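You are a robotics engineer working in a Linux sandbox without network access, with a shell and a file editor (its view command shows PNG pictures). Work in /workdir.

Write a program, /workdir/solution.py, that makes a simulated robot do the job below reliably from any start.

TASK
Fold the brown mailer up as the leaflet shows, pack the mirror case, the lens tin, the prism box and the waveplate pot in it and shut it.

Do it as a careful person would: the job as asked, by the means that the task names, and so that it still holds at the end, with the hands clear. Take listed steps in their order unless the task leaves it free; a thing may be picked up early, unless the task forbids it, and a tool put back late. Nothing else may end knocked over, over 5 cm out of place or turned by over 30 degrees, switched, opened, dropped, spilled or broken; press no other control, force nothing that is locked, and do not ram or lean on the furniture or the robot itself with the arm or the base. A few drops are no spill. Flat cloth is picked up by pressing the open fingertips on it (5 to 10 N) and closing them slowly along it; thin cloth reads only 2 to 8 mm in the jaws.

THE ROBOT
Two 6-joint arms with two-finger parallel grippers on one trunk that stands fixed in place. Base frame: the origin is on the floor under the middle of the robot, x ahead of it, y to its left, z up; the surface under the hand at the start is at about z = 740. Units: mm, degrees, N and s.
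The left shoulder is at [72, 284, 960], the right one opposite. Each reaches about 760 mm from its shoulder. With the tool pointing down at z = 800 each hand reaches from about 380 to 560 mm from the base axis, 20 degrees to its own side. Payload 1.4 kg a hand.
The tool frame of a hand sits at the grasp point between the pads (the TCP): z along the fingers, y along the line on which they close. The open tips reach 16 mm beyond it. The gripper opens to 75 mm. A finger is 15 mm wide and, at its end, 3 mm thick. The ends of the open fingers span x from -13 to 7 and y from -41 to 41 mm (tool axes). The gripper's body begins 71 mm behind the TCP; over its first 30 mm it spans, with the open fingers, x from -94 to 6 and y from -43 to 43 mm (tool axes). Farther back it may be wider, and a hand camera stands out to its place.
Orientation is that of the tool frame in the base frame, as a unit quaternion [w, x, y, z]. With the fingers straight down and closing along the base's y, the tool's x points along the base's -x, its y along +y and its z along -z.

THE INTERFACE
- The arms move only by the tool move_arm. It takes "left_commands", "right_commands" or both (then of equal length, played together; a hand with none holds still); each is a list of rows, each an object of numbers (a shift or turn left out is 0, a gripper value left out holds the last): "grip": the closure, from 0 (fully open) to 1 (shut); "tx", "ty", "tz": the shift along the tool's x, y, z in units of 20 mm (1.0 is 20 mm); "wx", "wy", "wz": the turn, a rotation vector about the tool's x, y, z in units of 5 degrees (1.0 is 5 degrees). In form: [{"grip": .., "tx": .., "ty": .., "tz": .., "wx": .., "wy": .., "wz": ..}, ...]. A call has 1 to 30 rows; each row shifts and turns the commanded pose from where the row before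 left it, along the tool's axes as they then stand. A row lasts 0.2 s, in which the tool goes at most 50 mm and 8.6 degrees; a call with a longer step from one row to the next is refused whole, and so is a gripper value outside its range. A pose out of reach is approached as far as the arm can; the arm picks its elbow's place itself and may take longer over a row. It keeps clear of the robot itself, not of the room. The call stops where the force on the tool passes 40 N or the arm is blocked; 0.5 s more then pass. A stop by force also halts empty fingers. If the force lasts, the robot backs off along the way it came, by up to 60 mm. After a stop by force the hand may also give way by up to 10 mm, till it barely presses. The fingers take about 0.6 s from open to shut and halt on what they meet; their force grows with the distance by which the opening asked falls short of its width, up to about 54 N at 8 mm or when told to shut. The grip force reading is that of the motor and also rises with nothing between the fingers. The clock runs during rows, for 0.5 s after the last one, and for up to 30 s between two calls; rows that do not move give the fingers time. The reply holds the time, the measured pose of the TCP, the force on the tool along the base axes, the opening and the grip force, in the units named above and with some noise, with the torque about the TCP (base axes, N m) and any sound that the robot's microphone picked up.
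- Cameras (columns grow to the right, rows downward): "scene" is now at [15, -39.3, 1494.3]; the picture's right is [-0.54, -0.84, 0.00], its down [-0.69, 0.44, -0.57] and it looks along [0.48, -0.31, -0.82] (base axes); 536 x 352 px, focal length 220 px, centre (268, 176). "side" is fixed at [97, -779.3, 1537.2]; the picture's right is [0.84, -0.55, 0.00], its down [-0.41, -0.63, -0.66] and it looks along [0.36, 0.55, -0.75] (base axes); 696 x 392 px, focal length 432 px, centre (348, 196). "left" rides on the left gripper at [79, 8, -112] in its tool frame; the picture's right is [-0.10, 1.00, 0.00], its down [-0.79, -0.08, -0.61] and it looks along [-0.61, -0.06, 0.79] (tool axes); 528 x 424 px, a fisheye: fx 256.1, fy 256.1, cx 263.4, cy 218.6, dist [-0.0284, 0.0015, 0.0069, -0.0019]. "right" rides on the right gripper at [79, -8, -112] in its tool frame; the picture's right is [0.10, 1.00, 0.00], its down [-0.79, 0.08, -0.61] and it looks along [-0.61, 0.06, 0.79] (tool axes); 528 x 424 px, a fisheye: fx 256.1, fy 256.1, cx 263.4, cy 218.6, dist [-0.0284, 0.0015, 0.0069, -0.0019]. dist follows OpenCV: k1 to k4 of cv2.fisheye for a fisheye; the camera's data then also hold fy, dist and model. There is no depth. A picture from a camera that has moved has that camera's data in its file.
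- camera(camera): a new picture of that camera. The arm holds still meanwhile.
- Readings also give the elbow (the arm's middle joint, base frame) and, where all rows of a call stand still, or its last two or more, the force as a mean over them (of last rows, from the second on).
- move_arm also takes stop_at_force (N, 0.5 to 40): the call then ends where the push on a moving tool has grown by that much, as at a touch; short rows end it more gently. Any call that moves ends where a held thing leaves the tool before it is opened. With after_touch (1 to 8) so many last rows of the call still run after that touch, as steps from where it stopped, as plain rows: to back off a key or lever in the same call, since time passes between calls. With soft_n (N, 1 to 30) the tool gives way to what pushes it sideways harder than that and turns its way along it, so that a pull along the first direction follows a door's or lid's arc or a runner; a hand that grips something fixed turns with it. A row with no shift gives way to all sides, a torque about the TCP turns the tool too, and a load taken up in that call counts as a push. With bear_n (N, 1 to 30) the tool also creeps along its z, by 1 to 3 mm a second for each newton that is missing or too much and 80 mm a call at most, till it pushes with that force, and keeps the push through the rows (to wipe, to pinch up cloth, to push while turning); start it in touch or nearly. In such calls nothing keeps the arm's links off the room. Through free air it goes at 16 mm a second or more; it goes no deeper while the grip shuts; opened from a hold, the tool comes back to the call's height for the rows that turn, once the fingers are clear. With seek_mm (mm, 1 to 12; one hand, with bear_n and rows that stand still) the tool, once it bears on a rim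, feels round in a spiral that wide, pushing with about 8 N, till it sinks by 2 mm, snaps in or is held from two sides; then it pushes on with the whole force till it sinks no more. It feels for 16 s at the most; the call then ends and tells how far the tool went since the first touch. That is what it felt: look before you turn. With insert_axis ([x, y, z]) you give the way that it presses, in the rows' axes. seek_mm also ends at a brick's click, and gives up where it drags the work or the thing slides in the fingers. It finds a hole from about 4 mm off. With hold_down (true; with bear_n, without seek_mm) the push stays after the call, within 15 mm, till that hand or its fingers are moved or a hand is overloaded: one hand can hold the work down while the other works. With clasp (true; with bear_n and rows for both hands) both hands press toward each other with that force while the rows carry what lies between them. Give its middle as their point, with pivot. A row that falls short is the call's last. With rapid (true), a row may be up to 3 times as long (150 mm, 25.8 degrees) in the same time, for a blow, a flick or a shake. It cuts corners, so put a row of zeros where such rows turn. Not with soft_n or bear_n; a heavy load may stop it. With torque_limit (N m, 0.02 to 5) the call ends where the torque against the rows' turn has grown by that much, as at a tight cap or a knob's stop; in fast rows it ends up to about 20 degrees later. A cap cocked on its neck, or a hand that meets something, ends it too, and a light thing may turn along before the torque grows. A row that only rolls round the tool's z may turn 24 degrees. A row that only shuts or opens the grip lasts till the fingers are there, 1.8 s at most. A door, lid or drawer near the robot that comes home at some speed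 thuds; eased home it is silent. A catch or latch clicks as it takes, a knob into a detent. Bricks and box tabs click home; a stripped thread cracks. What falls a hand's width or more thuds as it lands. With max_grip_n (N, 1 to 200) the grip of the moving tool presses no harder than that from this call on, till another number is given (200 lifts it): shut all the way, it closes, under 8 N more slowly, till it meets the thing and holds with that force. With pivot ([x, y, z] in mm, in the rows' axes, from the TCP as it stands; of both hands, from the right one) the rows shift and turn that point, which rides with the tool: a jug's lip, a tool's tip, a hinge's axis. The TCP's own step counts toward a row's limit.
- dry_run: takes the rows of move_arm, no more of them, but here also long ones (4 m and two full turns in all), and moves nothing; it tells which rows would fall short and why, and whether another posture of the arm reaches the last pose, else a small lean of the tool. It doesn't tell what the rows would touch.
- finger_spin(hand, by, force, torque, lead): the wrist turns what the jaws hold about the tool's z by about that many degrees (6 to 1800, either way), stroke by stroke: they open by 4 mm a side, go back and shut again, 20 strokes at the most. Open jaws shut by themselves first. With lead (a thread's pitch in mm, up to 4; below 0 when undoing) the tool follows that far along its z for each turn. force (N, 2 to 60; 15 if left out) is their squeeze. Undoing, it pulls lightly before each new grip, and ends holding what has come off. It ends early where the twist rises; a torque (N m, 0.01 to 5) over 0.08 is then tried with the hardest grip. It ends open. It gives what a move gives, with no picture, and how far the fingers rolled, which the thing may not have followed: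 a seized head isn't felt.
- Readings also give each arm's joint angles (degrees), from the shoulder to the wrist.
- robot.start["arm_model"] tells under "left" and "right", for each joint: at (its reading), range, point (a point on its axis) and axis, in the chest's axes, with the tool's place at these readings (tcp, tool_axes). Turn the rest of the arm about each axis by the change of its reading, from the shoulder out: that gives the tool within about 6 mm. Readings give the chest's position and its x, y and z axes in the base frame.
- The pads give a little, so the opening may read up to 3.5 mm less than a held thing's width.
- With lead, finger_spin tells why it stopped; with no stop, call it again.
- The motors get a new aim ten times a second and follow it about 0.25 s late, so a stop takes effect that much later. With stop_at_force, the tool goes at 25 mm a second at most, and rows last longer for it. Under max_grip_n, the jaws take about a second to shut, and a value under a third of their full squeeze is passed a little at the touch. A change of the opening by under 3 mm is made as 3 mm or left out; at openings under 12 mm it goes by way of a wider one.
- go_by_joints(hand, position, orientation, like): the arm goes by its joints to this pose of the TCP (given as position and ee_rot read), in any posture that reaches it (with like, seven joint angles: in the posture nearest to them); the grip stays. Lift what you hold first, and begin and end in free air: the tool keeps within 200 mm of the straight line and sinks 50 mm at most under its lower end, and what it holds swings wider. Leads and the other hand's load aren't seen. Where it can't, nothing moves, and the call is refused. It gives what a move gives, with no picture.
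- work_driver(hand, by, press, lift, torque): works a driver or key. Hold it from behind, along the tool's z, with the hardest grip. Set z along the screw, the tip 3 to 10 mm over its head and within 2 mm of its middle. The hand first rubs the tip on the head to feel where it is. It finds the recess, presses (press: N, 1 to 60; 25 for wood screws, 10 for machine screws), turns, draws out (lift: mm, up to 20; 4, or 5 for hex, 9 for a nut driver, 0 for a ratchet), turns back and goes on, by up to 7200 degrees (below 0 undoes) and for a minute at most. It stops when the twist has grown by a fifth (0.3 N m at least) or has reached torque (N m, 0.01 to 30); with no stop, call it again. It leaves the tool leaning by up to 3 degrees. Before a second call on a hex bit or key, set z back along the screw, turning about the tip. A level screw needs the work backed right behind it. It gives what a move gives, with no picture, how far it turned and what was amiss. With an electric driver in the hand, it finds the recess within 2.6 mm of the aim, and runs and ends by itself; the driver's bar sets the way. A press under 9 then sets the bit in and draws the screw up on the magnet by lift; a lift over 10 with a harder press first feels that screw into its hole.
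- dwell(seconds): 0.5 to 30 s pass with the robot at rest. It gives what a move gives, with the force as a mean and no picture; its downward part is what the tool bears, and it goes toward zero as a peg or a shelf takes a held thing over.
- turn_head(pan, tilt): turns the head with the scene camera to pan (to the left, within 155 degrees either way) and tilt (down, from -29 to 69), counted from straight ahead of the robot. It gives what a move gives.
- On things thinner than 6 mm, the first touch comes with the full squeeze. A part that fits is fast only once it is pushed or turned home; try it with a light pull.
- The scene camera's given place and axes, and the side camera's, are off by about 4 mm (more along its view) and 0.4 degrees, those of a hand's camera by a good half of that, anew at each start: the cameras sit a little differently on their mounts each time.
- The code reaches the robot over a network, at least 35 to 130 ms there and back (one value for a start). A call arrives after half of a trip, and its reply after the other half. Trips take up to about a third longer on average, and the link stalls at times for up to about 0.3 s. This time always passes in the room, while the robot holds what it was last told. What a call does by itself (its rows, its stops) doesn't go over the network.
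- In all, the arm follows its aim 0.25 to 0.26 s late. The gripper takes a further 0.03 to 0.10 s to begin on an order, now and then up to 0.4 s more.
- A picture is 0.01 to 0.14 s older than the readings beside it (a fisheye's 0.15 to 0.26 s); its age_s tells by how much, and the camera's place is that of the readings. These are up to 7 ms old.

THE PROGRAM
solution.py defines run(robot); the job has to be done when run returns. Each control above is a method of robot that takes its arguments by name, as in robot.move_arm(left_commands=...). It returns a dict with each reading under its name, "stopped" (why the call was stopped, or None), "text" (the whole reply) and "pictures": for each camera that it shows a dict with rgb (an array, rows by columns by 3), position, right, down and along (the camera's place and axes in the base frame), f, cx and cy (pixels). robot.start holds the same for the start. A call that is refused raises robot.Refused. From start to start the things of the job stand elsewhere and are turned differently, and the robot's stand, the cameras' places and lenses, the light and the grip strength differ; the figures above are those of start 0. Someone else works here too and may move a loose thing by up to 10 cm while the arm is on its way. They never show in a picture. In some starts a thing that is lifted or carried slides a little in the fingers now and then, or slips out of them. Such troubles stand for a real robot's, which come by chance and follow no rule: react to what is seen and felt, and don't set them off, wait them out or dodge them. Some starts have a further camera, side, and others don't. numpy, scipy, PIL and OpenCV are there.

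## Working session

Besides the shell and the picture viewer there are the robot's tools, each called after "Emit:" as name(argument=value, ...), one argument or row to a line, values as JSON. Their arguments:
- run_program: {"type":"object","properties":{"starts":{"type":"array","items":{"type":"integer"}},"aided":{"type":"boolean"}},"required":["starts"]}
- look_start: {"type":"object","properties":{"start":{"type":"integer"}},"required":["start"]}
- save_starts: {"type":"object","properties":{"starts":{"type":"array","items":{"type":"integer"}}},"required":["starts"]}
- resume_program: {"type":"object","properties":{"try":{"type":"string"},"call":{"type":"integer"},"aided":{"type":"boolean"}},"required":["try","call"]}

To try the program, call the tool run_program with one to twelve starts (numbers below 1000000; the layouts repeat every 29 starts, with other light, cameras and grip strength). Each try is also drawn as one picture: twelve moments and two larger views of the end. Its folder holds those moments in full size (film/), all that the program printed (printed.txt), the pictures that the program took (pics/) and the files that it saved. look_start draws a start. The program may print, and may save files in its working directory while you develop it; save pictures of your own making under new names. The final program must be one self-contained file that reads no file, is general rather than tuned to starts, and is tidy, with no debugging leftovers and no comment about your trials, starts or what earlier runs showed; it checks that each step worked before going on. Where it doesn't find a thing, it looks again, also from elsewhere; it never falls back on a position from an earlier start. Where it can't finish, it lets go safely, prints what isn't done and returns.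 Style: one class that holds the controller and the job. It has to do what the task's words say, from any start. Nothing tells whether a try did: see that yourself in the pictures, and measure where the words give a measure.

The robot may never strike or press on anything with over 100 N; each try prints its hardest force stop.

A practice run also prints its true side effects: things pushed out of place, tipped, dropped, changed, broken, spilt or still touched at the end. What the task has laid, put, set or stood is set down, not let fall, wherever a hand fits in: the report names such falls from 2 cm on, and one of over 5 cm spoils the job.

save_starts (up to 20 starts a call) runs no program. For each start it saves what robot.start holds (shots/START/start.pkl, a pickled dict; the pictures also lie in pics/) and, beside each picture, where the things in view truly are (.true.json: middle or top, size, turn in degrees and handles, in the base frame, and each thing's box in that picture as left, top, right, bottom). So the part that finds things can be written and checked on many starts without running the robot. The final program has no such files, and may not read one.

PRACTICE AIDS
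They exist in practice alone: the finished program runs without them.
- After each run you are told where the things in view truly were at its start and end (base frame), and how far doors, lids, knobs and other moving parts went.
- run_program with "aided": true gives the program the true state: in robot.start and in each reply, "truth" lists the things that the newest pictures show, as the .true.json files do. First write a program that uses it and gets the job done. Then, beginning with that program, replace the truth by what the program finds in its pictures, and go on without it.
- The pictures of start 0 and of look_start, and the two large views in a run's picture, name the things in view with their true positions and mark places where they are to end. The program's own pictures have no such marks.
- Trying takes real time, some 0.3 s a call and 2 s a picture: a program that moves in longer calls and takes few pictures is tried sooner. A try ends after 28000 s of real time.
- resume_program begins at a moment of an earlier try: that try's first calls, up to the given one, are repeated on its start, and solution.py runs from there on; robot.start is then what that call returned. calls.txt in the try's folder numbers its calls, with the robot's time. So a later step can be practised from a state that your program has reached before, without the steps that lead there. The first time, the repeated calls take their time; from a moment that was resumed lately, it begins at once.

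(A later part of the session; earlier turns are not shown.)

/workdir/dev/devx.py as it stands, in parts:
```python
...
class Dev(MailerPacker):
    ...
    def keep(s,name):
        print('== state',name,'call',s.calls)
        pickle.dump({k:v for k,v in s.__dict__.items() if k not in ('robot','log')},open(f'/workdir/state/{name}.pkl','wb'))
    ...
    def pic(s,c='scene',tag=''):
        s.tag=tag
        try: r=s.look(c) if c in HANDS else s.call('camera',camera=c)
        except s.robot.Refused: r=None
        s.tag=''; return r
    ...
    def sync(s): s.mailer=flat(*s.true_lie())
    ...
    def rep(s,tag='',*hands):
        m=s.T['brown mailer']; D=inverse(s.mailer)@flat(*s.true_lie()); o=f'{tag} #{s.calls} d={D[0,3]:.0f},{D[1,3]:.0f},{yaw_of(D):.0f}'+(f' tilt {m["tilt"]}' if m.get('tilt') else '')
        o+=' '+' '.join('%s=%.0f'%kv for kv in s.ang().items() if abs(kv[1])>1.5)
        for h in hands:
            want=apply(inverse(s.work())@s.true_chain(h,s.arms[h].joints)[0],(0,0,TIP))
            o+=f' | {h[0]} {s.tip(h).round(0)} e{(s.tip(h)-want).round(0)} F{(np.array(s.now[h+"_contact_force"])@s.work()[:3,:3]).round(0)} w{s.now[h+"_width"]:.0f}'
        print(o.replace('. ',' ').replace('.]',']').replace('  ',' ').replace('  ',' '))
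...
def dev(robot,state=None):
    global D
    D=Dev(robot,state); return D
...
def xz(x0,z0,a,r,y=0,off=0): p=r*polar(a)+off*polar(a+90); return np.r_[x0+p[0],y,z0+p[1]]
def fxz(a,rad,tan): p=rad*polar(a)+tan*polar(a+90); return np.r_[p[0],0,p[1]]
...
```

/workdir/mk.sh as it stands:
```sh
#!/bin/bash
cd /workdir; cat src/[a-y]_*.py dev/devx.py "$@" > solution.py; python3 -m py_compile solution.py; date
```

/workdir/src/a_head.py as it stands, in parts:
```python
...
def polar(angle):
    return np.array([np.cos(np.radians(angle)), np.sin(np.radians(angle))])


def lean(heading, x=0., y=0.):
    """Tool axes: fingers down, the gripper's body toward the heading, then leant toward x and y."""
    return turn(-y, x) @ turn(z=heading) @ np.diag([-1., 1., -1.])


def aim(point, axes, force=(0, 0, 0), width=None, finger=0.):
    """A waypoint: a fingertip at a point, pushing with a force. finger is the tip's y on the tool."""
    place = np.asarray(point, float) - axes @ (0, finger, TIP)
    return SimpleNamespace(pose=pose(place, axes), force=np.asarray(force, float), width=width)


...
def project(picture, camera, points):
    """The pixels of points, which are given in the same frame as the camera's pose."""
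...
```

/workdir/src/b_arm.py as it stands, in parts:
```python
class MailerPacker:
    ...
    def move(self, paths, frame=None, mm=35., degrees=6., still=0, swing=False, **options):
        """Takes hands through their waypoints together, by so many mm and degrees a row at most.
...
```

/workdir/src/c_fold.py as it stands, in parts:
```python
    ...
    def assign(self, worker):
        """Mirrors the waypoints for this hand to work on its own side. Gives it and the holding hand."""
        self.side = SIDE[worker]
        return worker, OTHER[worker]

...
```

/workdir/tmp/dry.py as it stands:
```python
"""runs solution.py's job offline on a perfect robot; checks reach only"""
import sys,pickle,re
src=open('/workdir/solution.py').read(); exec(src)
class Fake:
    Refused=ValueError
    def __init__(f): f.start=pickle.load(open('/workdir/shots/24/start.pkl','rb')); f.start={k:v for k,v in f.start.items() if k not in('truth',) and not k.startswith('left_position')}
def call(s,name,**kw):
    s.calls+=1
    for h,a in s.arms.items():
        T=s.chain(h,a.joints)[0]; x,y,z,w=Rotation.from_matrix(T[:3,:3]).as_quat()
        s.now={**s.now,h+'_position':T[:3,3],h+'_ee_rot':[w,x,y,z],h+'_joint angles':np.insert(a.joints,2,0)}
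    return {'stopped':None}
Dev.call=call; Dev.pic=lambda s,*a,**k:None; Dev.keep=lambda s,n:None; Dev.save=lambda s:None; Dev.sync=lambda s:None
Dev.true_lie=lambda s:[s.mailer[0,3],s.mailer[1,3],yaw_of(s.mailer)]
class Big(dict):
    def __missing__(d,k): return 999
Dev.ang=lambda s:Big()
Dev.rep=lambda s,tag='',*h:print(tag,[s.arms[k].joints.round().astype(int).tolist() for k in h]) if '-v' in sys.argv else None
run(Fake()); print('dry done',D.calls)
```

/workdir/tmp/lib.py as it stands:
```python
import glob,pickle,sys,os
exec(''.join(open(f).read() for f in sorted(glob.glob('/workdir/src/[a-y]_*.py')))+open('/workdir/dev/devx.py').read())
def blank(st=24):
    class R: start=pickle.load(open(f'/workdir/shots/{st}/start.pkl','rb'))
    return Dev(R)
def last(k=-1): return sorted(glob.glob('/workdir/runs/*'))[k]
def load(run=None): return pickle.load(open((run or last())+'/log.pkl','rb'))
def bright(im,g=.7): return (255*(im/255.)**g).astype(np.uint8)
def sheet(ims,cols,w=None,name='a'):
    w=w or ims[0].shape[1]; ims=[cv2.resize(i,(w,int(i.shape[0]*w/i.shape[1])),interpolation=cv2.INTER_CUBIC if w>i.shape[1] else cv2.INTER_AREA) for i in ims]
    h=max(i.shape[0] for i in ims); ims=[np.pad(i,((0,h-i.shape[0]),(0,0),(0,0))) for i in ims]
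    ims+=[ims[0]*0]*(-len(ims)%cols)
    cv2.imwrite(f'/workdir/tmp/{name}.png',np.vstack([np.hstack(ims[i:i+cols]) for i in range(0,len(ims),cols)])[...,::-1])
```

Emit:
resume_program(
  try="runs/039_start24",
  call=123,
  aided=true,
)

```text
start 24: the program ran to its end; ended at 360 s after 20 calls; force stops 0; side effects: wj mailer front is still touched; picture: runs/040_start24/film.png
truly, at the start (base frame, mm): brown mailer middle [378.0, -29.0, 741.0], turned -79.0 degrees; mirror case middle [577.0, 299.0, 749.0], turned -42.0 degrees; brown mailer inside top [382.0, -28.0, 743.0], turned -79.0 degrees; lens tin middle [486.0, 336.0, 749.0], turned 67.0 degrees; prism box middle [292.0, -280.0, 749.0], turned 128.0 degrees; waveplate pot middle [483.0, -475.0, 749.0], turned -160.0 degrees; brown mailer left outer wall middle [351.0, 108.0, 741.0], turned to 0.0 degrees (shut 90.0, open 0.0); brown mailer left wall top middle [345.0, 143.0, 741.0], turned to 0.0 degrees (shut 90.0, open 0.0); brown mailer right front ear middle [308.0, -180.0, 741.0], turned to -0.0 degrees (shut 90.0, open 0.0); brown mailer left front ear middle [257.0, 85.0, 741.0], turned to -0.0 degrees (shut 90.0, open 0.0); brown mailer left inner wall middle [338.0, 176.0, 741.0], turned to 0.0 degrees (shut 90.0, open 0.0); brown mailer front wall middle [282.0, -48.0, 741.0], turned to 0.0 degrees (shut 90.0, open 0.0); brown mailer right outer wall middle [404.0, -167.0, 741.0], turned to 0.0 degrees (shut 90.0, open 0.0); brown mailer right wall top middle [411.0, -201.0, 741.0], turned to 0.0 degrees (shut 90.0, open 0.0); brown mailer left back ear middle [447.0, 122.0, 741.0], turned to 0.0 degrees (shut 90.0, open 0.0); brown mailer right inner wall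 middle [417.0, -235.0, 741.0], turned to 0.0 degrees (shut 90.0, open 0.0)
truly, at the end (base frame, mm): brown mailer middle [392.0, 4.0, 742.0], turned -89.0 degrees; mirror case middle [577.0, 299.0, 749.0], turned -42.0 degrees; brown mailer inside top [396.0, 4.0, 743.0], turned -89.0 degrees; lens tin middle [486.0, 336.0, 749.0], turned 67.0 degrees; prism box middle [292.0, -280.0, 749.0], turned 128.0 degrees; brown mailer right front ear middle [356.0, -101.0, 773.0], turned to 90.5 degrees (shut 90.0, open 0.0); brown mailer left inner wall middle [389.0, 125.0, 815.0], turned to 39.6 degrees (shut 90.0, open 0.0); brown mailer front wall middle [324.0, 3.0, 773.0], turned to 87.8 degrees (shut 90.0, open 0.0); brown mailer left wall top middle [389.0, 152.0, 794.0], turned to 54.9 degrees (shut 90.0, open 0.0); brown mailer left front ear middle [352.0, 109.0, 773.0], turned to 89.5 degrees (shut 90.0, open 0.0); brown mailer right outer wall middle [394.0, -136.0, 742.0], turned to 0.9 degrees (shut 90.0, open 0.0); brown mailer left outer wall middle [389.0, 133.0, 766.0], turned to 50.4 degrees (shut 90.0, open 0.0); brown mailer right back ear middle [435.0, -100.0, 776.0], turned to 89.1 degrees (shut 90.0, open 0.0); brown mailer left back ear middle [431.0, 111.0, 776.0], turned to 87.9 degrees (shut 90.0, open 0.0); brown mailer left lid wing middle [473.0, 126.0, 870.0], turned to 1.4 degrees (shut 90.0, open 0.0); brown mailer right wall top middle [395.0, -171.0, 742.0], turned to -0.1 degrees (shut 90.0, open 0.0)
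truly, parts that move: brown mailer left outer wall turns from 90 (shut) to 0 (open) degrees: 0 at the start, 0 to 90.4 on the way, 50.4 at the end; brown mailer left wall top turns from 90 (shut) to 0 (open) degrees: 0 at the start, -0.1 to 98 on the way, 54.9 at the end; brown mailer right front ear turns from 90 (shut) to 0 (open) degrees: -0 at the start, -0 to 90.6 on the way, 90.5 at the end; brown mailer left front ear turns from 90 (shut) to 0 (open) degrees: -0 at the start, -0 to 90.1 on the way, 89.5 at the end; brown mailer left inner wall turns from 90 (shut) to 0 (open) degrees: 0 at the start, -0.3 to 69.6 on the way, 39.6 at the end; brown mailer front wall turns from 90 (shut) to 0 (open) degrees: 0 at the start, 0 to 89 on the way, 87.8 at the end; brown mailer right outer wall turns from 90 (shut) to 0 (open) degrees: 0 at the start, 0 to 1.1 on the way, 0.9 at the end; brown mailer right wall top turns from 90 (shut) to 0 (open) degrees: 0 at the start, -0.1 to 0 on the way, -0.1 at the end
T #126 d=0,1,0 FW=88 BW=86 LFE=90 RFE=90 LBE=90 RBE=89 LO=90 LT=46 LI=13 | l [101 -5 80] e[-8 -3 3] F[ 2 -1 4] w56
T 165 #127 d=0,1,0 FW=88 BW=86 LFE=90 RFE=90 LBE=89 RBE=89 LO=88 LT=70 LI=13 | l [98 -5 66] e[-5 -4 -0] F[ 0 -1 3] w56
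T 182 #128 d=0,1,0 FW=88 BW=86 LFE=90 RFE=90 LBE=89 RBE=89 LO=83 LT=92 LI=14 | l [103 -5 54] e[ 1 -4 -2] F[ 1 -1 5] w56
== state a24b call 128
I 200 #129 d=0,1,0 FW=88 BW=86 LFE=90 RFE=90 LBE=91 RBE=89 LO=84 LT=79 LI=42 | l [96 -6 46] e[ 3 -4 -1] F[ 1 -0 5] w48
I 225 #130 d=0,1,0 FW=88 BW=86 LFE=90 RFE=90 LBE=89 RBE=89 LO=88 LT=98 LI=40 | l [92 -6 33] e[-1 -4 -3] F[ 0 -1 2] w39
I 245 #131 d=0,1,0 FW=88 BW=86 LFE=90 RFE=90 LBE=90 RBE=89 LO=89 LT=98 LI=52 | l [95 -6 29] e[-2 -3 4] F[ 1 -2 3] w30
I 258 #132 d=0,1,0 FW=88 BW=86 LFE=90 RFE=90 LBE=90 RBE=89 LO=89 LT=97 LI=65 | l [98 -5 28] e[-2 -2 6] F[ 3 -4 7] w22
pinch #133 d=0,1,0 FW=88 BW=86 LFE=90 RFE=90 LBE=90 RBE=89 LO=89 LT=95 LI=66 | l [100 -4 28] e[-5 -1 8] F[-0 -3 4] w21
press 5 #135 d=0,1,0 FW=88 BW=86 LFE=90 RFE=90 LBE=90 RBE=89 LO=89 LT=95 LI=68 | l [100 -3 29] e[-5 -0 9] F[-1 -1 9] w21
press 10 #136 d=1,1,0 FW=88 BW=86 LFE=90 RFE=90 LBE=90 RBE=89 LO=89 LT=94 LI=68 | l [99 -3 29] e[-6 0 9] F[-1 -2 14] w21
press 15 #137 d=1,1,0 FW=88 BW=86 LFE=90 RFE=90 LBE=90 RBE=89 LO=89 LT=94 LI=69 | l [98 -2 30] e[-7 1 10] F[ 1 -1 18] w21
open #139 d=1,1,0 FW=88 BW=86 LFE=90 RFE=90 LBE=90 RBE=89 LO=89 LT=92 LI=67 | l [98 -4 28] e[-7 -1 8] F[-1 -1 1] w25
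up #140 d=0,0,0 FW=88 BW=86 LFE=90 RFE=90 LBE=88 RBE=89 LO=50 LT=55 LI=40 | l [107 -35 110] e[ 2 -0 0] F[-0 0 -0] w25
end #143 d=0,0,0 FW=88 BW=86 LFE=90 RFE=90 LBE=88 RBE=89 LO=50 LT=55 LI=40
== state a24c call 143
```

```bash
cd /workdir
cat > dev/e26.py <<'E'
def job(robot):
    s=dev(robot,'a24b'); h,o=s.assign('left'); S='L'
    B=s.rolling
    for b,l,r,f,m in ((200,17,35,4,5),(220,10,42,3,4),(235,5,52,2,4),(242,0,61,1,4)):
        p=xz(101.4,64.5,b,r,-3,-1.5); s.move({h:[B(p,l,-20,(110+m-p[0])/polar(l)[0],fxz(b,0,f)*(0,0,1))]},mm=6,still=1); s.rep('I %d'%b,h)
    s.keep('a24c')
    P=lambda f=0,w=0,x=104.8:aim((x,-3,10),lean(90,0,-20),(0,0,-f),w)
    s.move({h:[P(0,24,98)]},still=2); s.rep('close',h)
    s.move({h:[P()]},still=4,max_grip_n=200); s.rep('pinch',h); s.pic('side')
    s.move({h:[P(5)]},still=1); s.rep('press',h)
    s.move({h:[P()]}); s.move({h:[P(0,25)]},still=3); s.rep('open',h)
    s.move({h:[aim((104.8,-35,110),lean(90,0,-20),width=25)]}); s.rep('up',h); s.pic('side'); s.pic(h); s.pic(); s.rep('end'); s.keep('a24d')
E
./mk.sh dev/e26.py; python3 tmp/dry.py
```

```text
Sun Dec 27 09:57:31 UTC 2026
dry done 138
```

Emit:
resume_program(
  try="runs/040_start24",
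  call=128,
  aided=true,
)

```text
start 24: the program ran to its end; ended at 358 s after 14 calls; force stops 0; side effects: wj mailer front is still touched; picture: runs/041_start24/film.png
truly, at the start (base frame, mm): brown mailer middle [378.0, -29.0, 741.0], turned -79.0 degrees; mirror case middle [577.0, 299.0, 749.0], turned -42.0 degrees; brown mailer inside top [382.0, -28.0, 743.0], turned -79.0 degrees; lens tin middle [486.0, 336.0, 749.0], turned 67.0 degrees; prism box middle [292.0, -280.0, 749.0], turned 128.0 degrees; waveplate pot middle [483.0, -475.0, 749.0], turned -160.0 degrees; brown mailer left outer wall middle [351.0, 108.0, 741.0], turned to 0.0 degrees (shut 90.0, open 0.0); brown mailer left wall top middle [345.0, 143.0, 741.0], turned to 0.0 degrees (shut 90.0, open 0.0); brown mailer right front ear middle [308.0, -180.0, 741.0], turned to -0.0 degrees (shut 90.0, open 0.0); brown mailer left front ear middle [257.0, 85.0, 741.0], turned to -0.0 degrees (shut 90.0, open 0.0); brown mailer left inner wall middle [338.0, 176.0, 741.0], turned to 0.0 degrees (shut 90.0, open 0.0); brown mailer front wall middle [282.0, -48.0, 741.0], turned to 0.0 degrees (shut 90.0, open 0.0); brown mailer right outer wall middle [404.0, -167.0, 741.0], turned to 0.0 degrees (shut 90.0, open 0.0); brown mailer right wall top middle [411.0, -201.0, 741.0], turned to 0.0 degrees (shut 90.0, open 0.0); brown mailer left back ear middle [447.0, 122.0, 741.0], turned to 0.0 degrees (shut 90.0, open 0.0); brown mailer right inner wall middle [417.0, -235.0, 741.0], turned to 0.0 degrees (shut 90.0, open 0.0)
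truly, at the end (base frame, mm): brown mailer middle [393.0, 4.0, 742.0], turned -89.0 degrees; mirror case middle [577.0, 299.0, 749.0], turned -42.0 degrees; brown mailer inside top [397.0, 4.0, 743.0], turned -89.0 degrees; lens tin middle [486.0, 336.0, 749.0], turned 67.0 degrees; prism box middle [292.0, -280.0, 749.0], turned 128.0 degrees; brown mailer right front ear middle [356.0, -101.0, 773.0], turned to 90.5 degrees (shut 90.0, open 0.0); brown mailer left wall top middle [392.0, 109.0, 806.0], turned to 69.4 degrees (shut 90.0, open 0.0); brown mailer front wall middle [325.0, 3.0, 773.0], turned to 87.5 degrees (shut 90.0, open 0.0); brown mailer left front ear middle [354.0, 108.0, 773.0], turned to 89.6 degrees (shut 90.0, open 0.0); brown mailer left inner wall middle [392.0, 105.0, 776.0], turned to 109.2 degrees (shut 90.0, open 0.0); brown mailer left outer wall middle [392.0, 112.0, 773.0], turned to 89.9 degrees (shut 90.0, open 0.0); brown mailer right outer wall middle [394.0, -136.0, 742.0], turned to 0.8 degrees (shut 90.0, open 0.0); brown mailer right back ear middle [432.0, -101.0, 773.0], turned to 89.1 degrees (shut 90.0, open 0.0); brown mailer left lid wing middle [464.0, 125.0, 871.0], turned to 1.4 degrees (shut 90.0, open 0.0); brown mailer left back ear middle [430.0, 109.0, 773.0], turned to 89.6 degrees (shut 90.0, open 0.0); brown mailer right wall top middle [395.0, -171.0, 742.0], turned to -0.1 degrees (shut 90.0, open 0.0)
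truly, parts that move: brown mailer left outer wall turns from 90 (shut) to 0 (open) degrees: 0 at the start, 0 to 90.4 on the way, 89.9 at the end; brown mailer left wall top turns from 90 (shut) to 0 (open) degrees: 0 at the start, 0 to 98.2 on the way, 69.4 at the end; brown mailer right front ear turns from 90 (shut) to 0 (open) degrees: -0 at the start, -0 to 90.5 on the way, 90.5 at the end; brown mailer left front ear turns from 90 (shut) to 0 (open) degrees: -0 at the start, -0 to 90.1 on the way, 89.6 at the end; brown mailer left inner wall turns from 90 (shut) to 0 (open) degrees: 0 at the start, 0 to 110.7 on the way, 109.2 at the end; brown mailer front wall turns from 90 (shut) to 0 (open) degrees: 0 at the start, 0 to 87.8 on the way, 87.5 at the end; brown mailer right outer wall turns from 90 (shut) to 0 (open) degrees: 0 at the start, 0 to 0.9 on the way, 0.8 at the end; brown mailer right wall top turns from 90 (shut) to 0 (open) degrees: 0 at the start, -0.1 to 0 on the way, -0.1 at the end
I 200 #129 d=0,1,0 FW=88 BW=86 LFE=90 RFE=90 LBE=92 RBE=89 LO=87 LT=91 LI=28 | l [93 -6 45] e[ 2 -4 -2] F[ 1 -1 3] w49
I 220 #130 d=0,1,0 FW=88 BW=86 LFE=90 RFE=90 LBE=90 RBE=89 LO=89 LT=98 LI=31 | l [89 -5 35] e[-2 -3 1] F[ 1 -1 3] w46
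I 235 #131 d=0,1,0 FW=88 BW=87 LFE=90 RFE=90 LBE=90 RBE=89 LO=89 LT=98 LI=43 | l [88 -3 24] e[-4 -0 3] F[ 2 -1 3] w43
I 242 #132 d=0,1,0 FW=88 BW=87 LFE=90 RFE=90 LBE=90 RBE=89 LO=89 LT=98 LI=52 | l [89 -1 13] e[-3 2 2] F[-0 -1 0] w40
== state a24c call 132
close #133 d=1,1,0 FW=88 BW=87 LFE=90 RFE=90 LBE=90 RBE=89 LO=89 LT=87 LI=78 | l [98 -0 12] e[0 3 2] F[1 1 1] w24
pinch #134 d=0,1,0 FW=87 BW=87 LFE=90 RFE=90 LBE=90 RBE=89 LO=90 LT=70 LI=111 | l [105 -0 13] e[0 3 3] F[-1 1 1] w8
press #136 d=0,1,0 FW=87 BW=87 LFE=90 RFE=90 LBE=90 RBE=89 LO=90 LT=70 LI=111 | l [104 1 14] e[-1 4 4] F[-1 2 6] w8
open #138 d=0,1,0 FW=88 BW=87 LFE=90 RFE=90 LBE=90 RBE=89 LO=90 LT=69 LI=109 | l [105 -2 13] e[0 1 3] F[-0 1 -0] w26
up #139 d=0,1,0 FW=88 BW=87 LFE=90 RFE=90 LBE=90 RBE=89 LO=90 LT=69 LI=109 | l [106 -37 108] e[ 2 -2 -2] F[ 0 -0 -1] w26
end #142 d=0,1,0 FW=88 BW=87 LFE=90 RFE=90 LBE=90 RBE=89 LO=90 LT=69 LI=109
== state a24d call 142
```

```bash
cd /workdir && python3 - <<'E'
exec(open('/workdir/tmp/lib.py').read())
L=load()
for l in L:
    r=l['reply']; ks=[k for k in r if not k.startswith(('left_','right_','chest','head','clock','text','pictures','truth','stopped'))]
    if ks: print(l['call'],{k:r[k] for k in ks})
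print(L[5]['reply']['text'])
print(L[-1]['T']['brown mailer left inner wall'])
fs=sorted(glob.glob(last()+'/pics/*.png')); print(fs)
ims=[cv2.imread(f)[...,::-1] for f in fs]
sheet([bright(ims[1][100:290,280:520],.55),bright(ims[2],.6),bright(ims[3][60:280,130:410],.6)],3,520)
E
```

```text
129 {"left joints allow a turn about the tool's z of": [150.0, -90.0]}
130 {"left joints allow a turn about the tool's z of": [90.0, -80.0]}
131 {"left joints allow a turn about the tool's z of": [70.0, -80.0]}
132 {"left joints allow a turn about the tool's z of": [50.0, -80.0]}
133 {"left joints allow a turn about the tool's z of": [60.0, -80.0]}
134 {"left joints allow a turn about the tool's z of": [70.0, -80.0]}
135 {'taken': ''}
136 {"left joints allow a turn about the tool's z of": [70.0, -80.0]}
137 {"left joints allow a turn about the tool's z of": [70.0, -80.0]}
138 {"left joints allow a turn about the tool's z of": [70.0, -80.0]}
139 {"left joints allow a turn about the tool's z of": [40.0, -80.0]}
140 {'taken': ''}
141 {'taken': ''}
142 {'taken': ''}
clock: 351.8
left_position: [384.4, 103.5, 769.3]
left_ee_rot: [0.181, -0.021, 0.983, -0.009]
left_contact_force: [1.5, -1.3, 0.8]
left_mean force: [1.61, -1.28, 0.78]
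left_torque: [0.25, 0.14, 0.01]
left_width: 8.4
left_finger_force: 54.8
left_joint angles: [32.2, 31.3, 0.0, 116.4, 14.1, 100.5, 32.9]
left_elbow: [192.9, 216.1, 1186.0]
right_position: [317.7, -61.2, 787.7]
right_ee_rot: [-0.1, 0.703, -0.702, -0.06]
right_contact_force: [-0.8, -0.2, 18.2]
right_mean force: [0.42, -0.1, 17.42]
right_torque: [-0.03, -0.17, -0.01]
right_width: 2.1
right_finger_force: 55.2
right_joint angles: [44.5, 27.2, 0.0, 116.8, 24.5, 83.0, -44.9]
right_elbow: [160.0, -200.9, 1195.0]
left joints allow a turn about the tool's z of: [70.0, -80.0]
chest position: [-0.2, -0.1, 960.1]
chest axes: [[1.0, 0.0, 0.0002], [0.0, 1.0, 0.0], [-0.0002, 0.0, 1.0]]
head pan, tilt: [-8.2, 62.0]
{'name': 'brown mailer left inner wall', 'centre': [392.0, 105.0, 776.0], 'handles': [[392.0, 104.0, 753.0]], 'moves': 'turns', 'axis': [1.0, 0.01, 0.0], 'pivot': [392.0, 106.0, 807.0], 'now': 109.2, 'shut_open': [90.0, 0.0]}
['/workdir/runs/041_start24/pics/177_side.png', '/workdir/runs/041_start24/pics/182_side.png', '/workdir/runs/041_start24/pics/183_left.png', '/workdir/runs/041_start24/pics/184_scene.png']
```

View /workdir/tmp/a.png

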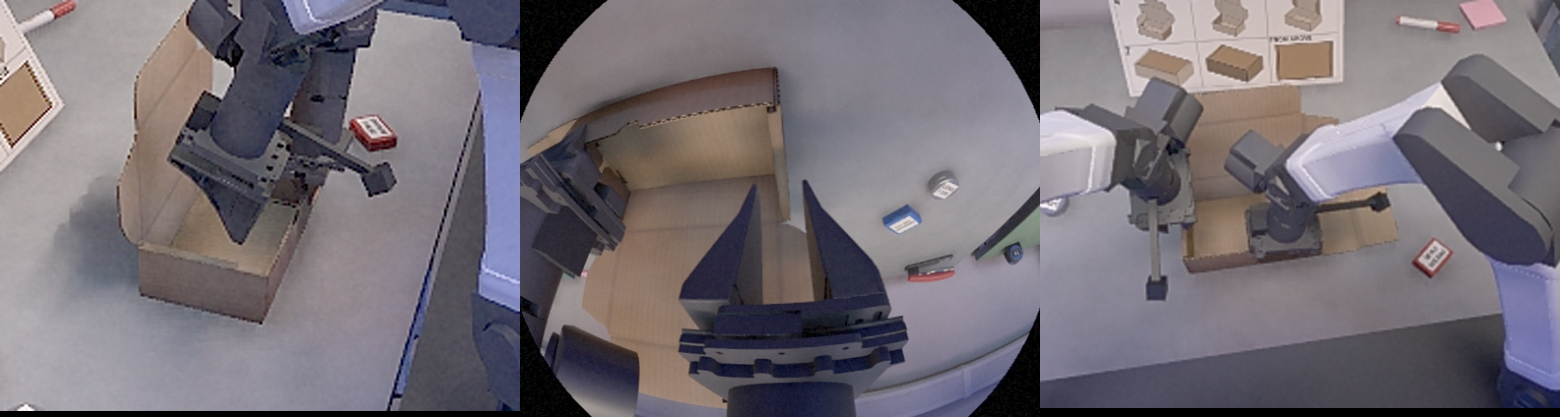

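```bash
cd /workdir
cat > dev/e27.py <<'E'
def job(robot):
    s=dev(robot,'a24d'); h,o=s.assign('left'); s.sync()
    P=lambda z,f=0:aim((103,-3,z),lean(45,5,-5),(0,0,-f),0)
    s.move({h:[P(90),P(67)]},mm=10)
    for f in (6,12,20,28):
        s.move({h:[P(66,f)]},still=1); s.rep('press %d'%f,h)
    s.move({h:[P(66),P(120)]}); s.pic(); s.rep('up'); s.pic(h); s.keep('a24e')
E
./mk.sh dev/e27.py; python3 tmp/dry.py
```

```text
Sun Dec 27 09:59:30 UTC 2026
dry done 148
```

Emit:
resume_program(
  try="runs/041_start24",
  call=142,
  aided=true,
)

```text
start 24: the program ran to its end; ended at 370 s after 8 calls; force stops 0; side effects: wj mailer front is still touched; picture: runs/042_start24/film.png
truly, at the start (base frame, mm): brown mailer middle [378.0, -29.0, 741.0], turned -79.0 degrees; mirror case middle [577.0, 299.0, 749.0], turned -42.0 degrees; brown mailer inside top [382.0, -28.0, 743.0], turned -79.0 degrees; lens tin middle [486.0, 336.0, 749.0], turned 67.0 degrees; prism box middle [292.0, -280.0, 749.0], turned 128.0 degrees; waveplate pot middle [483.0, -475.0, 749.0], turned -160.0 degrees; brown mailer left outer wall middle [351.0, 108.0, 741.0], turned to 0.0 degrees (shut 90.0, open 0.0); brown mailer left wall top middle [345.0, 143.0, 741.0], turned to 0.0 degrees (shut 90.0, open 0.0); brown mailer right front ear middle [308.0, -180.0, 741.0], turned to -0.0 degrees (shut 90.0, open 0.0); brown mailer left front ear middle [257.0, 85.0, 741.0], turned to -0.0 degrees (shut 90.0, open 0.0); brown mailer left inner wall middle [338.0, 176.0, 741.0], turned to 0.0 degrees (shut 90.0, open 0.0); brown mailer front wall middle [282.0, -48.0, 741.0], turned to 0.0 degrees (shut 90.0, open 0.0); brown mailer right outer wall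 middle [404.0, -167.0, 741.0], turned to 0.0 degrees (shut 90.0, open 0.0); brown mailer right wall top middle [411.0, -201.0, 741.0], turned to 0.0 degrees (shut 90.0, open 0.0); brown mailer left back ear middle [447.0, 122.0, 741.0], turned to 0.0 degrees (shut 90.0, open 0.0); brown mailer right inner wall middle [417.0, -235.0, 741.0], turned to 0.0 degrees (shut 90.0, open 0.0)
truly, at the end (base frame, mm): brown mailer middle [393.0, 4.0, 742.0], turned -89.0 degrees; mirror case middle [577.0, 299.0, 749.0], turned -42.0 degrees; brown mailer inside top [397.0, 4.0, 743.0], turned -89.0 degrees; lens tin middle [486.0, 336.0, 749.0], turned 67.0 degrees; prism box middle [292.0, -280.0, 749.0], turned 128.0 degrees; brown mailer right front ear middle [356.0, -101.0, 773.0], turned to 90.5 degrees (shut 90.0, open 0.0); brown mailer left wall top middle [392.0, 109.0, 806.0], turned to 69.6 degrees (shut 90.0, open 0.0); brown mailer front wall middle [325.0, 3.0, 773.0], turned to 87.6 degrees (shut 90.0, open 0.0); brown mailer left lid wing middle [473.0, 125.0, 870.0], turned to -0.8 degrees (shut 90.0, open 0.0); brown mailer left inner wall middle [392.0, 105.0, 776.0], turned to 108.6 degrees (shut 90.0, open 0.0); brown mailer left outer wall middle [392.0, 112.0, 773.0], turned to 89.8 degrees (shut 90.0, open 0.0); brown mailer right outer wall middle [394.0, -136.0, 742.0], turned to 0.8 degrees (shut 90.0, open 0.0); brown mailer left front ear middle [354.0, 108.0, 773.0], turned to 89.6 degrees (shut 90.0, open 0.0); brown mailer left back ear middle [432.0, 109.0, 775.0], turned to 89.6 degrees (shut 90.0, open 0.0); brown mailer right back ear middle [434.0, -101.0, 775.0], turned to 89.1 degrees (shut 90.0, open 0.0); brown mailer right wall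 top middle [395.0, -171.0, 742.0], turned to -0.1 degrees (shut 90.0, open 0.0)
truly, parts that move: brown mailer left outer wall turns from 90 (shut) to 0 (open) degrees: 0 at the start, 0 to 90 on the way, 89.8 at the end; brown mailer left wall top turns from 90 (shut) to 0 (open) degrees: 0 at the start, 0 to 98.2 on the way, 69.6 at the end; brown mailer right front ear turns from 90 (shut) to 0 (open) degrees: -0 at the start, -0 to 90.5 on the way, 90.5 at the end; brown mailer left front ear turns from 90 (shut) to 0 (open) degrees: -0 at the start, -0 to 90 on the way, 89.6 at the end; brown mailer left inner wall turns from 90 (shut) to 0 (open) degrees: 0 at the start, 0 to 110.7 on the way, 108.6 at the end; brown mailer front wall turns from 90 (shut) to 0 (open) degrees: 0 at the start, 0 to 87.8 on the way, 87.6 at the end; brown mailer right outer wall turns from 90 (shut) to 0 (open) degrees: 0 at the start, 0 to 0.9 on the way, 0.8 at the end; brown mailer right wall top turns from 90 (shut) to 0 (open) degrees: 0 at the start, -0.1 to 0 on the way, -0.1 at the end
press 6 #144 d=0,0,0 FW=88 BW=87 LFE=90 RFE=90 LBE=90 RBE=89 LO=90 LT=70 LI=109 LW=-2 | l [100 23 75] e[-3 26 9] F[-0 1 9] w0
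press 12 #145 d=0,0,0 FW=88 BW=84 LFE=90 RFE=90 LBE=90 RBE=89 LO=90 LT=70 LI=109 LW=-4 | l [103 35 72] e[-0 38 6] F[ 1 1 12] w0
press 20 #146 d=0,0,0 FW=88 BW=84 LFE=90 RFE=90 LBE=90 RBE=89 LO=90 LT=70 LI=109 LW=-4 | l [103 35 70] e[-0 38 4] F[-0 -0 20] w0
press 28 #147 d=0,0,0 FW=88 BW=84 LFE=90 RFE=90 LBE=90 RBE=89 LO=90 LT=70 LI=108 LW=-4 | l [104 35 67] e[ 1 38 1] F[ 0 0 27] w0
up #149 d=0,0,0 FW=88 BW=84 LFE=90 RFE=90 LBE=90 RBE=89 LO=90 LT=70 LI=109
== state a24e call 150
```

```bash
cd /workdir && sed -i 's/aim((103,-3,z),lean(45,5,-5)/aim((103,-8,z),lean(25,0,-15)/; s/s.move({h:\[P(90),P(67)\]},mm=10)/s.move({h:[aim((104,-40,100),lean(25,0,-15),width=0),P(80),P(67)]},mm=10)/' dev/e27.py && ./mk.sh dev/e27.py; python3 tmp/dry.py -v
```

```text
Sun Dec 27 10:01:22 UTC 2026
press 6 [[28, 20, 120, 26, 97, 94]]
press 12 [[28, 20, 120, 26, 97, 94]]
press 20 [[28, 20, 120, 26, 97, 94]]
press 28 [[28, 20, 120, 26, 97, 94]]
up []
dry done 148
```

Emit:
resume_program(
  try="runs/041_start24",
  call=142,
  aided=true,
)

```text
start 24: the program ran to its end; ended at 371 s after 8 calls; force stops 0; side effects: wj mailer front is still touched; picture: runs/043_start24/film.png
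truly, at the start (base frame, mm): brown mailer middle [378.0, -29.0, 741.0], turned -79.0 degrees; mirror case middle [577.0, 299.0, 749.0], turned -42.0 degrees; brown mailer inside top [382.0, -28.0, 743.0], turned -79.0 degrees; lens tin middle [486.0, 336.0, 749.0], turned 67.0 degrees; prism box middle [292.0, -280.0, 749.0], turned 128.0 degrees; waveplate pot middle [483.0, -475.0, 749.0], turned -160.0 degrees; brown mailer left outer wall middle [351.0, 108.0, 741.0], turned to 0.0 degrees (shut 90.0, open 0.0); brown mailer left wall top middle [345.0, 143.0, 741.0], turned to 0.0 degrees (shut 90.0, open 0.0); brown mailer right front ear middle [308.0, -180.0, 741.0], turned to -0.0 degrees (shut 90.0, open 0.0); brown mailer left front ear middle [257.0, 85.0, 741.0], turned to -0.0 degrees (shut 90.0, open 0.0); brown mailer left inner wall middle [338.0, 176.0, 741.0], turned to 0.0 degrees (shut 90.0, open 0.0); brown mailer front wall middle [282.0, -48.0, 741.0], turned to 0.0 degrees (shut 90.0, open 0.0); brown mailer right outer wall middle [404.0, -167.0, 741.0], turned to 0.0 degrees (shut 90.0, open 0.0); brown mailer right wall top middle [411.0, -201.0, 741.0], turned to 0.0 degrees (shut 90.0, open 0.0); brown mailer left back ear middle [447.0, 122.0, 741.0], turned to 0.0 degrees (shut 90.0, open 0.0); brown mailer right inner wall middle [417.0, -235.0, 741.0], turned to 0.0 degrees (shut 90.0, open 0.0)
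truly, at the end (base frame, mm): brown mailer middle [393.0, 4.0, 742.0], turned -89.0 degrees; mirror case middle [577.0, 299.0, 749.0], turned -42.0 degrees; brown mailer inside top [397.0, 4.0, 743.0], turned -89.0 degrees; lens tin middle [486.0, 336.0, 749.0], turned 67.0 degrees; prism box middle [292.0, -280.0, 749.0], turned 128.0 degrees; brown mailer right front ear middle [356.0, -101.0, 773.0], turned to 90.5 degrees (shut 90.0, open 0.0); brown mailer left wall top middle [392.0, 109.0, 806.0], turned to 69.7 degrees (shut 90.0, open 0.0); brown mailer front wall middle [325.0, 3.0, 773.0], turned to 87.6 degrees (shut 90.0, open 0.0); brown mailer left lid wing middle [464.0, 125.0, 871.0], turned to 1.4 degrees (shut 90.0, open 0.0); brown mailer left inner wall middle [392.0, 105.0, 776.0], turned to 108.6 degrees (shut 90.0, open 0.0); brown mailer left outer wall middle [392.0, 112.0, 773.0], turned to 89.8 degrees (shut 90.0, open 0.0); brown mailer right outer wall middle [394.0, -136.0, 742.0], turned to 0.8 degrees (shut 90.0, open 0.0); brown mailer left front ear middle [354.0, 108.0, 773.0], turned to 89.6 degrees (shut 90.0, open 0.0); brown mailer right back ear middle [432.0, -101.0, 773.0], turned to 89.1 degrees (shut 90.0, open 0.0); brown mailer left back ear middle [430.0, 109.0, 773.0], turned to 89.6 degrees (shut 90.0, open 0.0); brown mailer right wall top middle [395.0, -171.0, 742.0], turned to -0.1 degrees (shut 90.0, open 0.0)
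truly, parts that move: brown mailer left outer wall turns from 90 (shut) to 0 (open) degrees: 0 at the start, 0 to 89.9 on the way, 89.8 at the end; brown mailer left wall top turns from 90 (shut) to 0 (open) degrees: 0 at the start, 0 to 70.1 on the way, 69.7 at the end; brown mailer right front ear turns from 90 (shut) to 0 (open) degrees: -0 at the start, -0 to 90.5 on the way, 90.5 at the end; brown mailer left front ear turns from 90 (shut) to 0 (open) degrees: -0 at the start, -0 to 89.6 on the way, 89.6 at the end; brown mailer left inner wall turns from 90 (shut) to 0 (open) degrees: 0 at the start, 0 to 109.2 on the way, 108.6 at the end; brown mailer front wall turns from 90 (shut) to 0 (open) degrees: 0 at the start, 0 to 87.6 on the way, 87.6 at the end; brown mailer right outer wall turns from 90 (shut) to 0 (open) degrees: 0 at the start, 0 to 0.8 on the way, 0.8 at the end; brown mailer right wall top turns from 90 (shut) to 0 (open) degrees: 0 at the start, -0.1 to 0 on the way, -0.1 at the end
press 6 #144 d=0,0,0 FW=88 BW=87 LFE=90 RFE=90 LBE=90 RBE=89 LO=90 LT=70 LI=109 | l [102 -7 69] e[-1 1 3] F[ 0 -0 9] w0
press 12 #145 d=0,0,0 FW=88 BW=87 LFE=90 RFE=90 LBE=90 RBE=89 LO=90 LT=70 LI=109 | l [102 -6 70] e[-1 2 4] F[ 0 -0 14] w0
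press 20 #146 d=0,0,0 FW=88 BW=87 LFE=90 RFE=90 LBE=90 RBE=89 LO=90 LT=70 LI=108 | l [102 -7 68] e[-1 1 2] F[-0 -1 23] w0
press 28 #147 d=0,0,0 FW=88 BW=87 LFE=90 RFE=90 LBE=90 RBE=89 LO=90 LT=70 LI=108 | l [99 -7 68] e[-4 1 2] F[ 0 0 29] w0
up #149 d=0,0,0 FW=88 BW=87 LFE=90 RFE=90 LBE=90 RBE=89 LO=90 LT=70 LI=109
== state a24e call 150
```

```bash
cd /workdir && cat > tmp/t.py <<'E'
exec(open('/workdir/tmp/lib.py').read())
st=pickle.load(open('state/w24.pkl','rb'))
def rect(pic,cam,x0,x1,y0,y1,z=3,k=8):
    X,Y=np.meshgrid(np.arange(x0,x1,1/k),np.arange(y1,y0,-1/k)); P=np.stack([X,Y,X*0+z],-1)
    im=cv2.remap(pic['rgb'],project(pic,cam,P).astype(np.float32),None,cv2.INTER_CUBIC); im=bright(im,.6).copy()
    for x in range(int(np.ceil(x0/5)*5),int(x1),5): cv2.line(im,(int((x-x0)*k),0),(int((x-x0)*k),14 if x%10==0 else 7),(0,255,255),1)
    for y in range(int(np.ceil(y0/10)*10),int(y1),10): cv2.line(im,(0,int((y1-y)*k)),(10,int((y1-y)*k)),(0,255,255),1)
    return im
ims=[]
for h,l,p,c in st['views']: print(h,c[:3,3].round())
for i in (1,2,3,5,6,7):
    h,l,p,c=st['views'][i]; g=1 if c[0,3]>0 else -1
    ims.append(rect(p,c,*sorted((g*90,g*120)),-70,10,k=8))
sheet(ims,6)
E
python3 tmp/t.py
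```

```text
right [ 124. -142.  284.]
right [141. -88. 221.]
right [ 113. -197.  174.]
right [171. -78. 197.]
left [-190.  -87.  281.]
left [-180.  -32.  218.]
left [-190. -140.  175.]
left [-205.   -9.  200.]
left [-78. -99. 198.]
right [ 77. -97. 197.]
```

View /workdir/tmp/a.png

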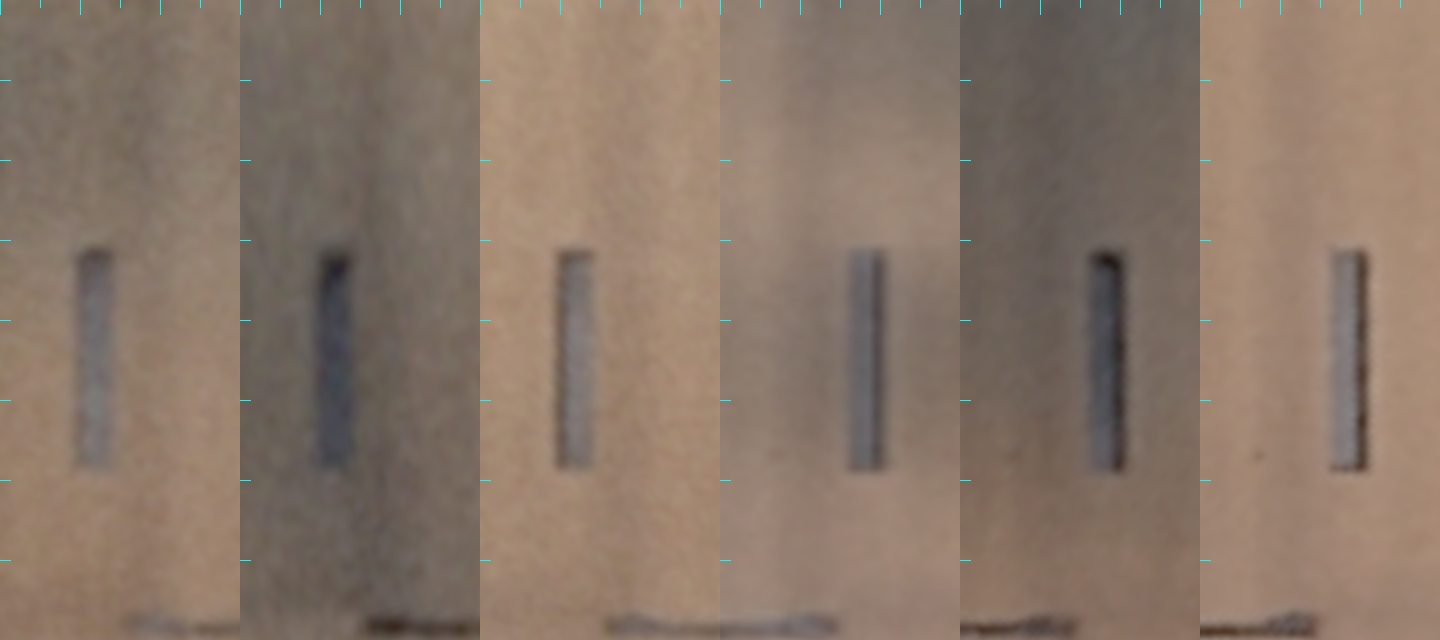

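```bash
cd /workdir
cat > dev/e26.py <<'E'
def job(robot):
    s=dev(robot,'a24c'); h,o=s.assign('left'); S='L'
    P=lambda f=0,w=0,x=104.8:aim((x,-3,10),lean(90,0,-20),(0,0,-f),w)
    s.move({h:[P(0,24,98)]},still=2); s.rep('close',h)
    s.move({h:[P()]},still=4,max_grip_n=200); s.rep('pinch',h)
    for g in (20,10,5):
        s.move({h:[P(3)]},still=5,max_grip_n=g); s.rep('grip %d'%g,h); print(s.now[h+'_finger_force'])
    s.move({h:[P()]}); s.move({h:[P(0,25)]},still=3); s.rep('open',h)
    s.move({h:[aim((104.8,-35,110),lean(90,0,-20),width=25)]},max_grip_n=200); s.pic(); s.rep('end'); s.keep('a24d')
E
./mk.sh dev/e26.py; python3 tmp/dry.py
```

```text
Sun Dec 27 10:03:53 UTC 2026
2.6
2.6
2.6
dry done 140
```

Emit:
resume_program(
  try="runs/041_start24",
  call=132,
  aided=true,
)

```text
start 24: the program ran to its end; ended at 361 s after 9 calls; force stops 0; side effects: wj mailer front is still touched; picture: runs/044_start24/film.png
truly, at the start (base frame, mm): brown mailer middle [378.0, -29.0, 741.0], turned -79.0 degrees; mirror case middle [577.0, 299.0, 749.0], turned -42.0 degrees; brown mailer inside top [382.0, -28.0, 743.0], turned -79.0 degrees; lens tin middle [486.0, 336.0, 749.0], turned 67.0 degrees; prism box middle [292.0, -280.0, 749.0], turned 128.0 degrees; waveplate pot middle [483.0, -475.0, 749.0], turned -160.0 degrees; brown mailer left outer wall middle [351.0, 108.0, 741.0], turned to 0.0 degrees (shut 90.0, open 0.0); brown mailer left wall top middle [345.0, 143.0, 741.0], turned to 0.0 degrees (shut 90.0, open 0.0); brown mailer right front ear middle [308.0, -180.0, 741.0], turned to -0.0 degrees (shut 90.0, open 0.0); brown mailer left front ear middle [257.0, 85.0, 741.0], turned to -0.0 degrees (shut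 90.0, open 0.0); brown mailer left inner wall middle [338.0, 176.0, 741.0], turned to 0.0 degrees (shut 90.0, open 0.0); brown mailer front wall middle [282.0, -48.0, 741.0], turned to 0.0 degrees (shut 90.0, open 0.0); brown mailer right outer wall middle [404.0, -167.0, 741.0], turned to 0.0 degrees (shut 90.0, open 0.0); brown mailer right wall top middle [411.0, -201.0, 741.0], turned to 0.0 degrees (shut 90.0, open 0.0); brown mailer left back ear middle [447.0, 122.0, 741.0], turned to 0.0 degrees (shut 90.0, open 0.0); brown mailer right inner wall middle [417.0, -235.0, 741.0], turned to 0.0 degrees (shut 90.0, open 0.0)
truly, at the end (base frame, mm): brown mailer middle [393.0, 3.0, 742.0], turned -89.0 degrees; mirror case middle [577.0, 299.0, 749.0], turned -42.0 degrees; brown mailer inside top [397.0, 3.0, 743.0], turned -89.0 degrees; lens tin middle [486.0, 336.0, 749.0], turned 67.0 degrees; prism box middle [292.0, -280.0, 749.0], turned 128.0 degrees; brown mailer right front ear middle [356.0, -102.0, 773.0], turned to 90.5 degrees (shut 90.0, open 0.0); brown mailer left wall top middle [392.0, 108.0, 806.0], turned to 69.5 degrees (shut 90.0, open 0.0); brown mailer front wall middle [325.0, 3.0, 773.0], turned to 87.7 degrees (shut 90.0, open 0.0); brown mailer left front ear middle [354.0, 108.0, 773.0], turned to 89.6 degrees (shut 90.0, open 0.0); brown mailer left inner wall middle [392.0, 105.0, 776.0], turned to 109.1 degrees (shut 90.0, open 0.0); brown mailer left outer wall middle [392.0, 112.0, 773.0], turned to 89.9 degrees (shut 90.0, open 0.0); brown mailer right outer wall middle [394.0, -137.0, 742.0], turned to 0.7 degrees (shut 90.0, open 0.0); brown mailer right back ear middle [432.0, -102.0, 774.0], turned to 89.1 degrees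 (shut 90.0, open 0.0); brown mailer left lid wing middle [464.0, 125.0, 871.0], turned to 1.4 degrees (shut 90.0, open 0.0); brown mailer left back ear middle [430.0, 109.0, 774.0], turned to 89.6 degrees (shut 90.0, open 0.0); brown mailer right wall top middle [394.0, -172.0, 742.0], turned to -0.1 degrees (shut 90.0, open 0.0)
truly, parts that move: brown mailer left outer wall turns from 90 (shut) to 0 (open) degrees: 0 at the start, 0 to 90 on the way, 89.9 at the end; brown mailer left wall top turns from 90 (shut) to 0 (open) degrees: 0 at the start, 0 to 98.2 on the way, 69.5 at the end; brown mailer right front ear turns from 90 (shut) to 0 (open) degrees: -0 at the start, -0 to 90.5 on the way, 90.5 at the end; brown mailer left front ear turns from 90 (shut) to 0 (open) degrees: -0 at the start, -0 to 90 on the way, 89.6 at the end; brown mailer left inner wall turns from 90 (shut) to 0 (open) degrees: 0 at the start, 0 to 109.8 on the way, 109.1 at the end; brown mailer front wall turns from 90 (shut) to 0 (open) degrees: 0 at the start, 0 to 87.8 on the way, 87.7 at the end; brown mailer right outer wall turns from 90 (shut) to 0 (open) degrees: 0 at the start, 0 to 0.9 on the way, 0.7 at the end; brown mailer right wall top turns from 90 (shut) to 0 (open) degrees: 0 at the start, -0.1 to 0 on the way, -0.1 at the end
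close #133 d=1,1,0 FW=88 BW=87 LFE=90 RFE=90 LBE=90 RBE=89 LO=89 LT=84 LI=82 | l [98 -1 13] e[0 2 3] F[1 1 1] w22
pinch #134 d=1,1,0 FW=88 BW=87 LFE=90 RFE=90 LBE=90 RBE=89 LO=90 LT=70 LI=110 | l [105 -0 13] e[1 3 3] F[-1 2 2] w8
grip 20 #135 d=1,1,0 FW=88 BW=87 LFE=90 RFE=90 LBE=90 RBE=89 LO=90 LT=70 LI=110 | l [104 0 14] e[-1 3 4] F[-1 2 4] w9
24.2
grip 10 #136 d=1,1,0 FW=88 BW=87 LFE=90 RFE=90 LBE=90 RBE=89 LO=90 LT=70 LI=110 | l [104 0 14] e[-0 3 4] F[-1 1 3] w9
12.2
grip 5 #137 d=1,1,0 FW=88 BW=87 LFE=90 RFE=90 LBE=90 RBE=89 LO=90 LT=72 LI=108 | l [104 0 14] e[-1 3 4] F[-2 1 3] w9
6.7
open #139 d=1,1,0 FW=88 BW=87 LFE=90 RFE=90 LBE=90 RBE=89 LO=90 LT=70 LI=109 | l [105 -1 12] e[1 2 2] F[-1 1 0] w25
end #141 d=1,1,0 FW=88 BW=87 LFE=90 RFE=90 LBE=90 RBE=89 LO=90 LT=70 LI=109
== state a24d call 141
```

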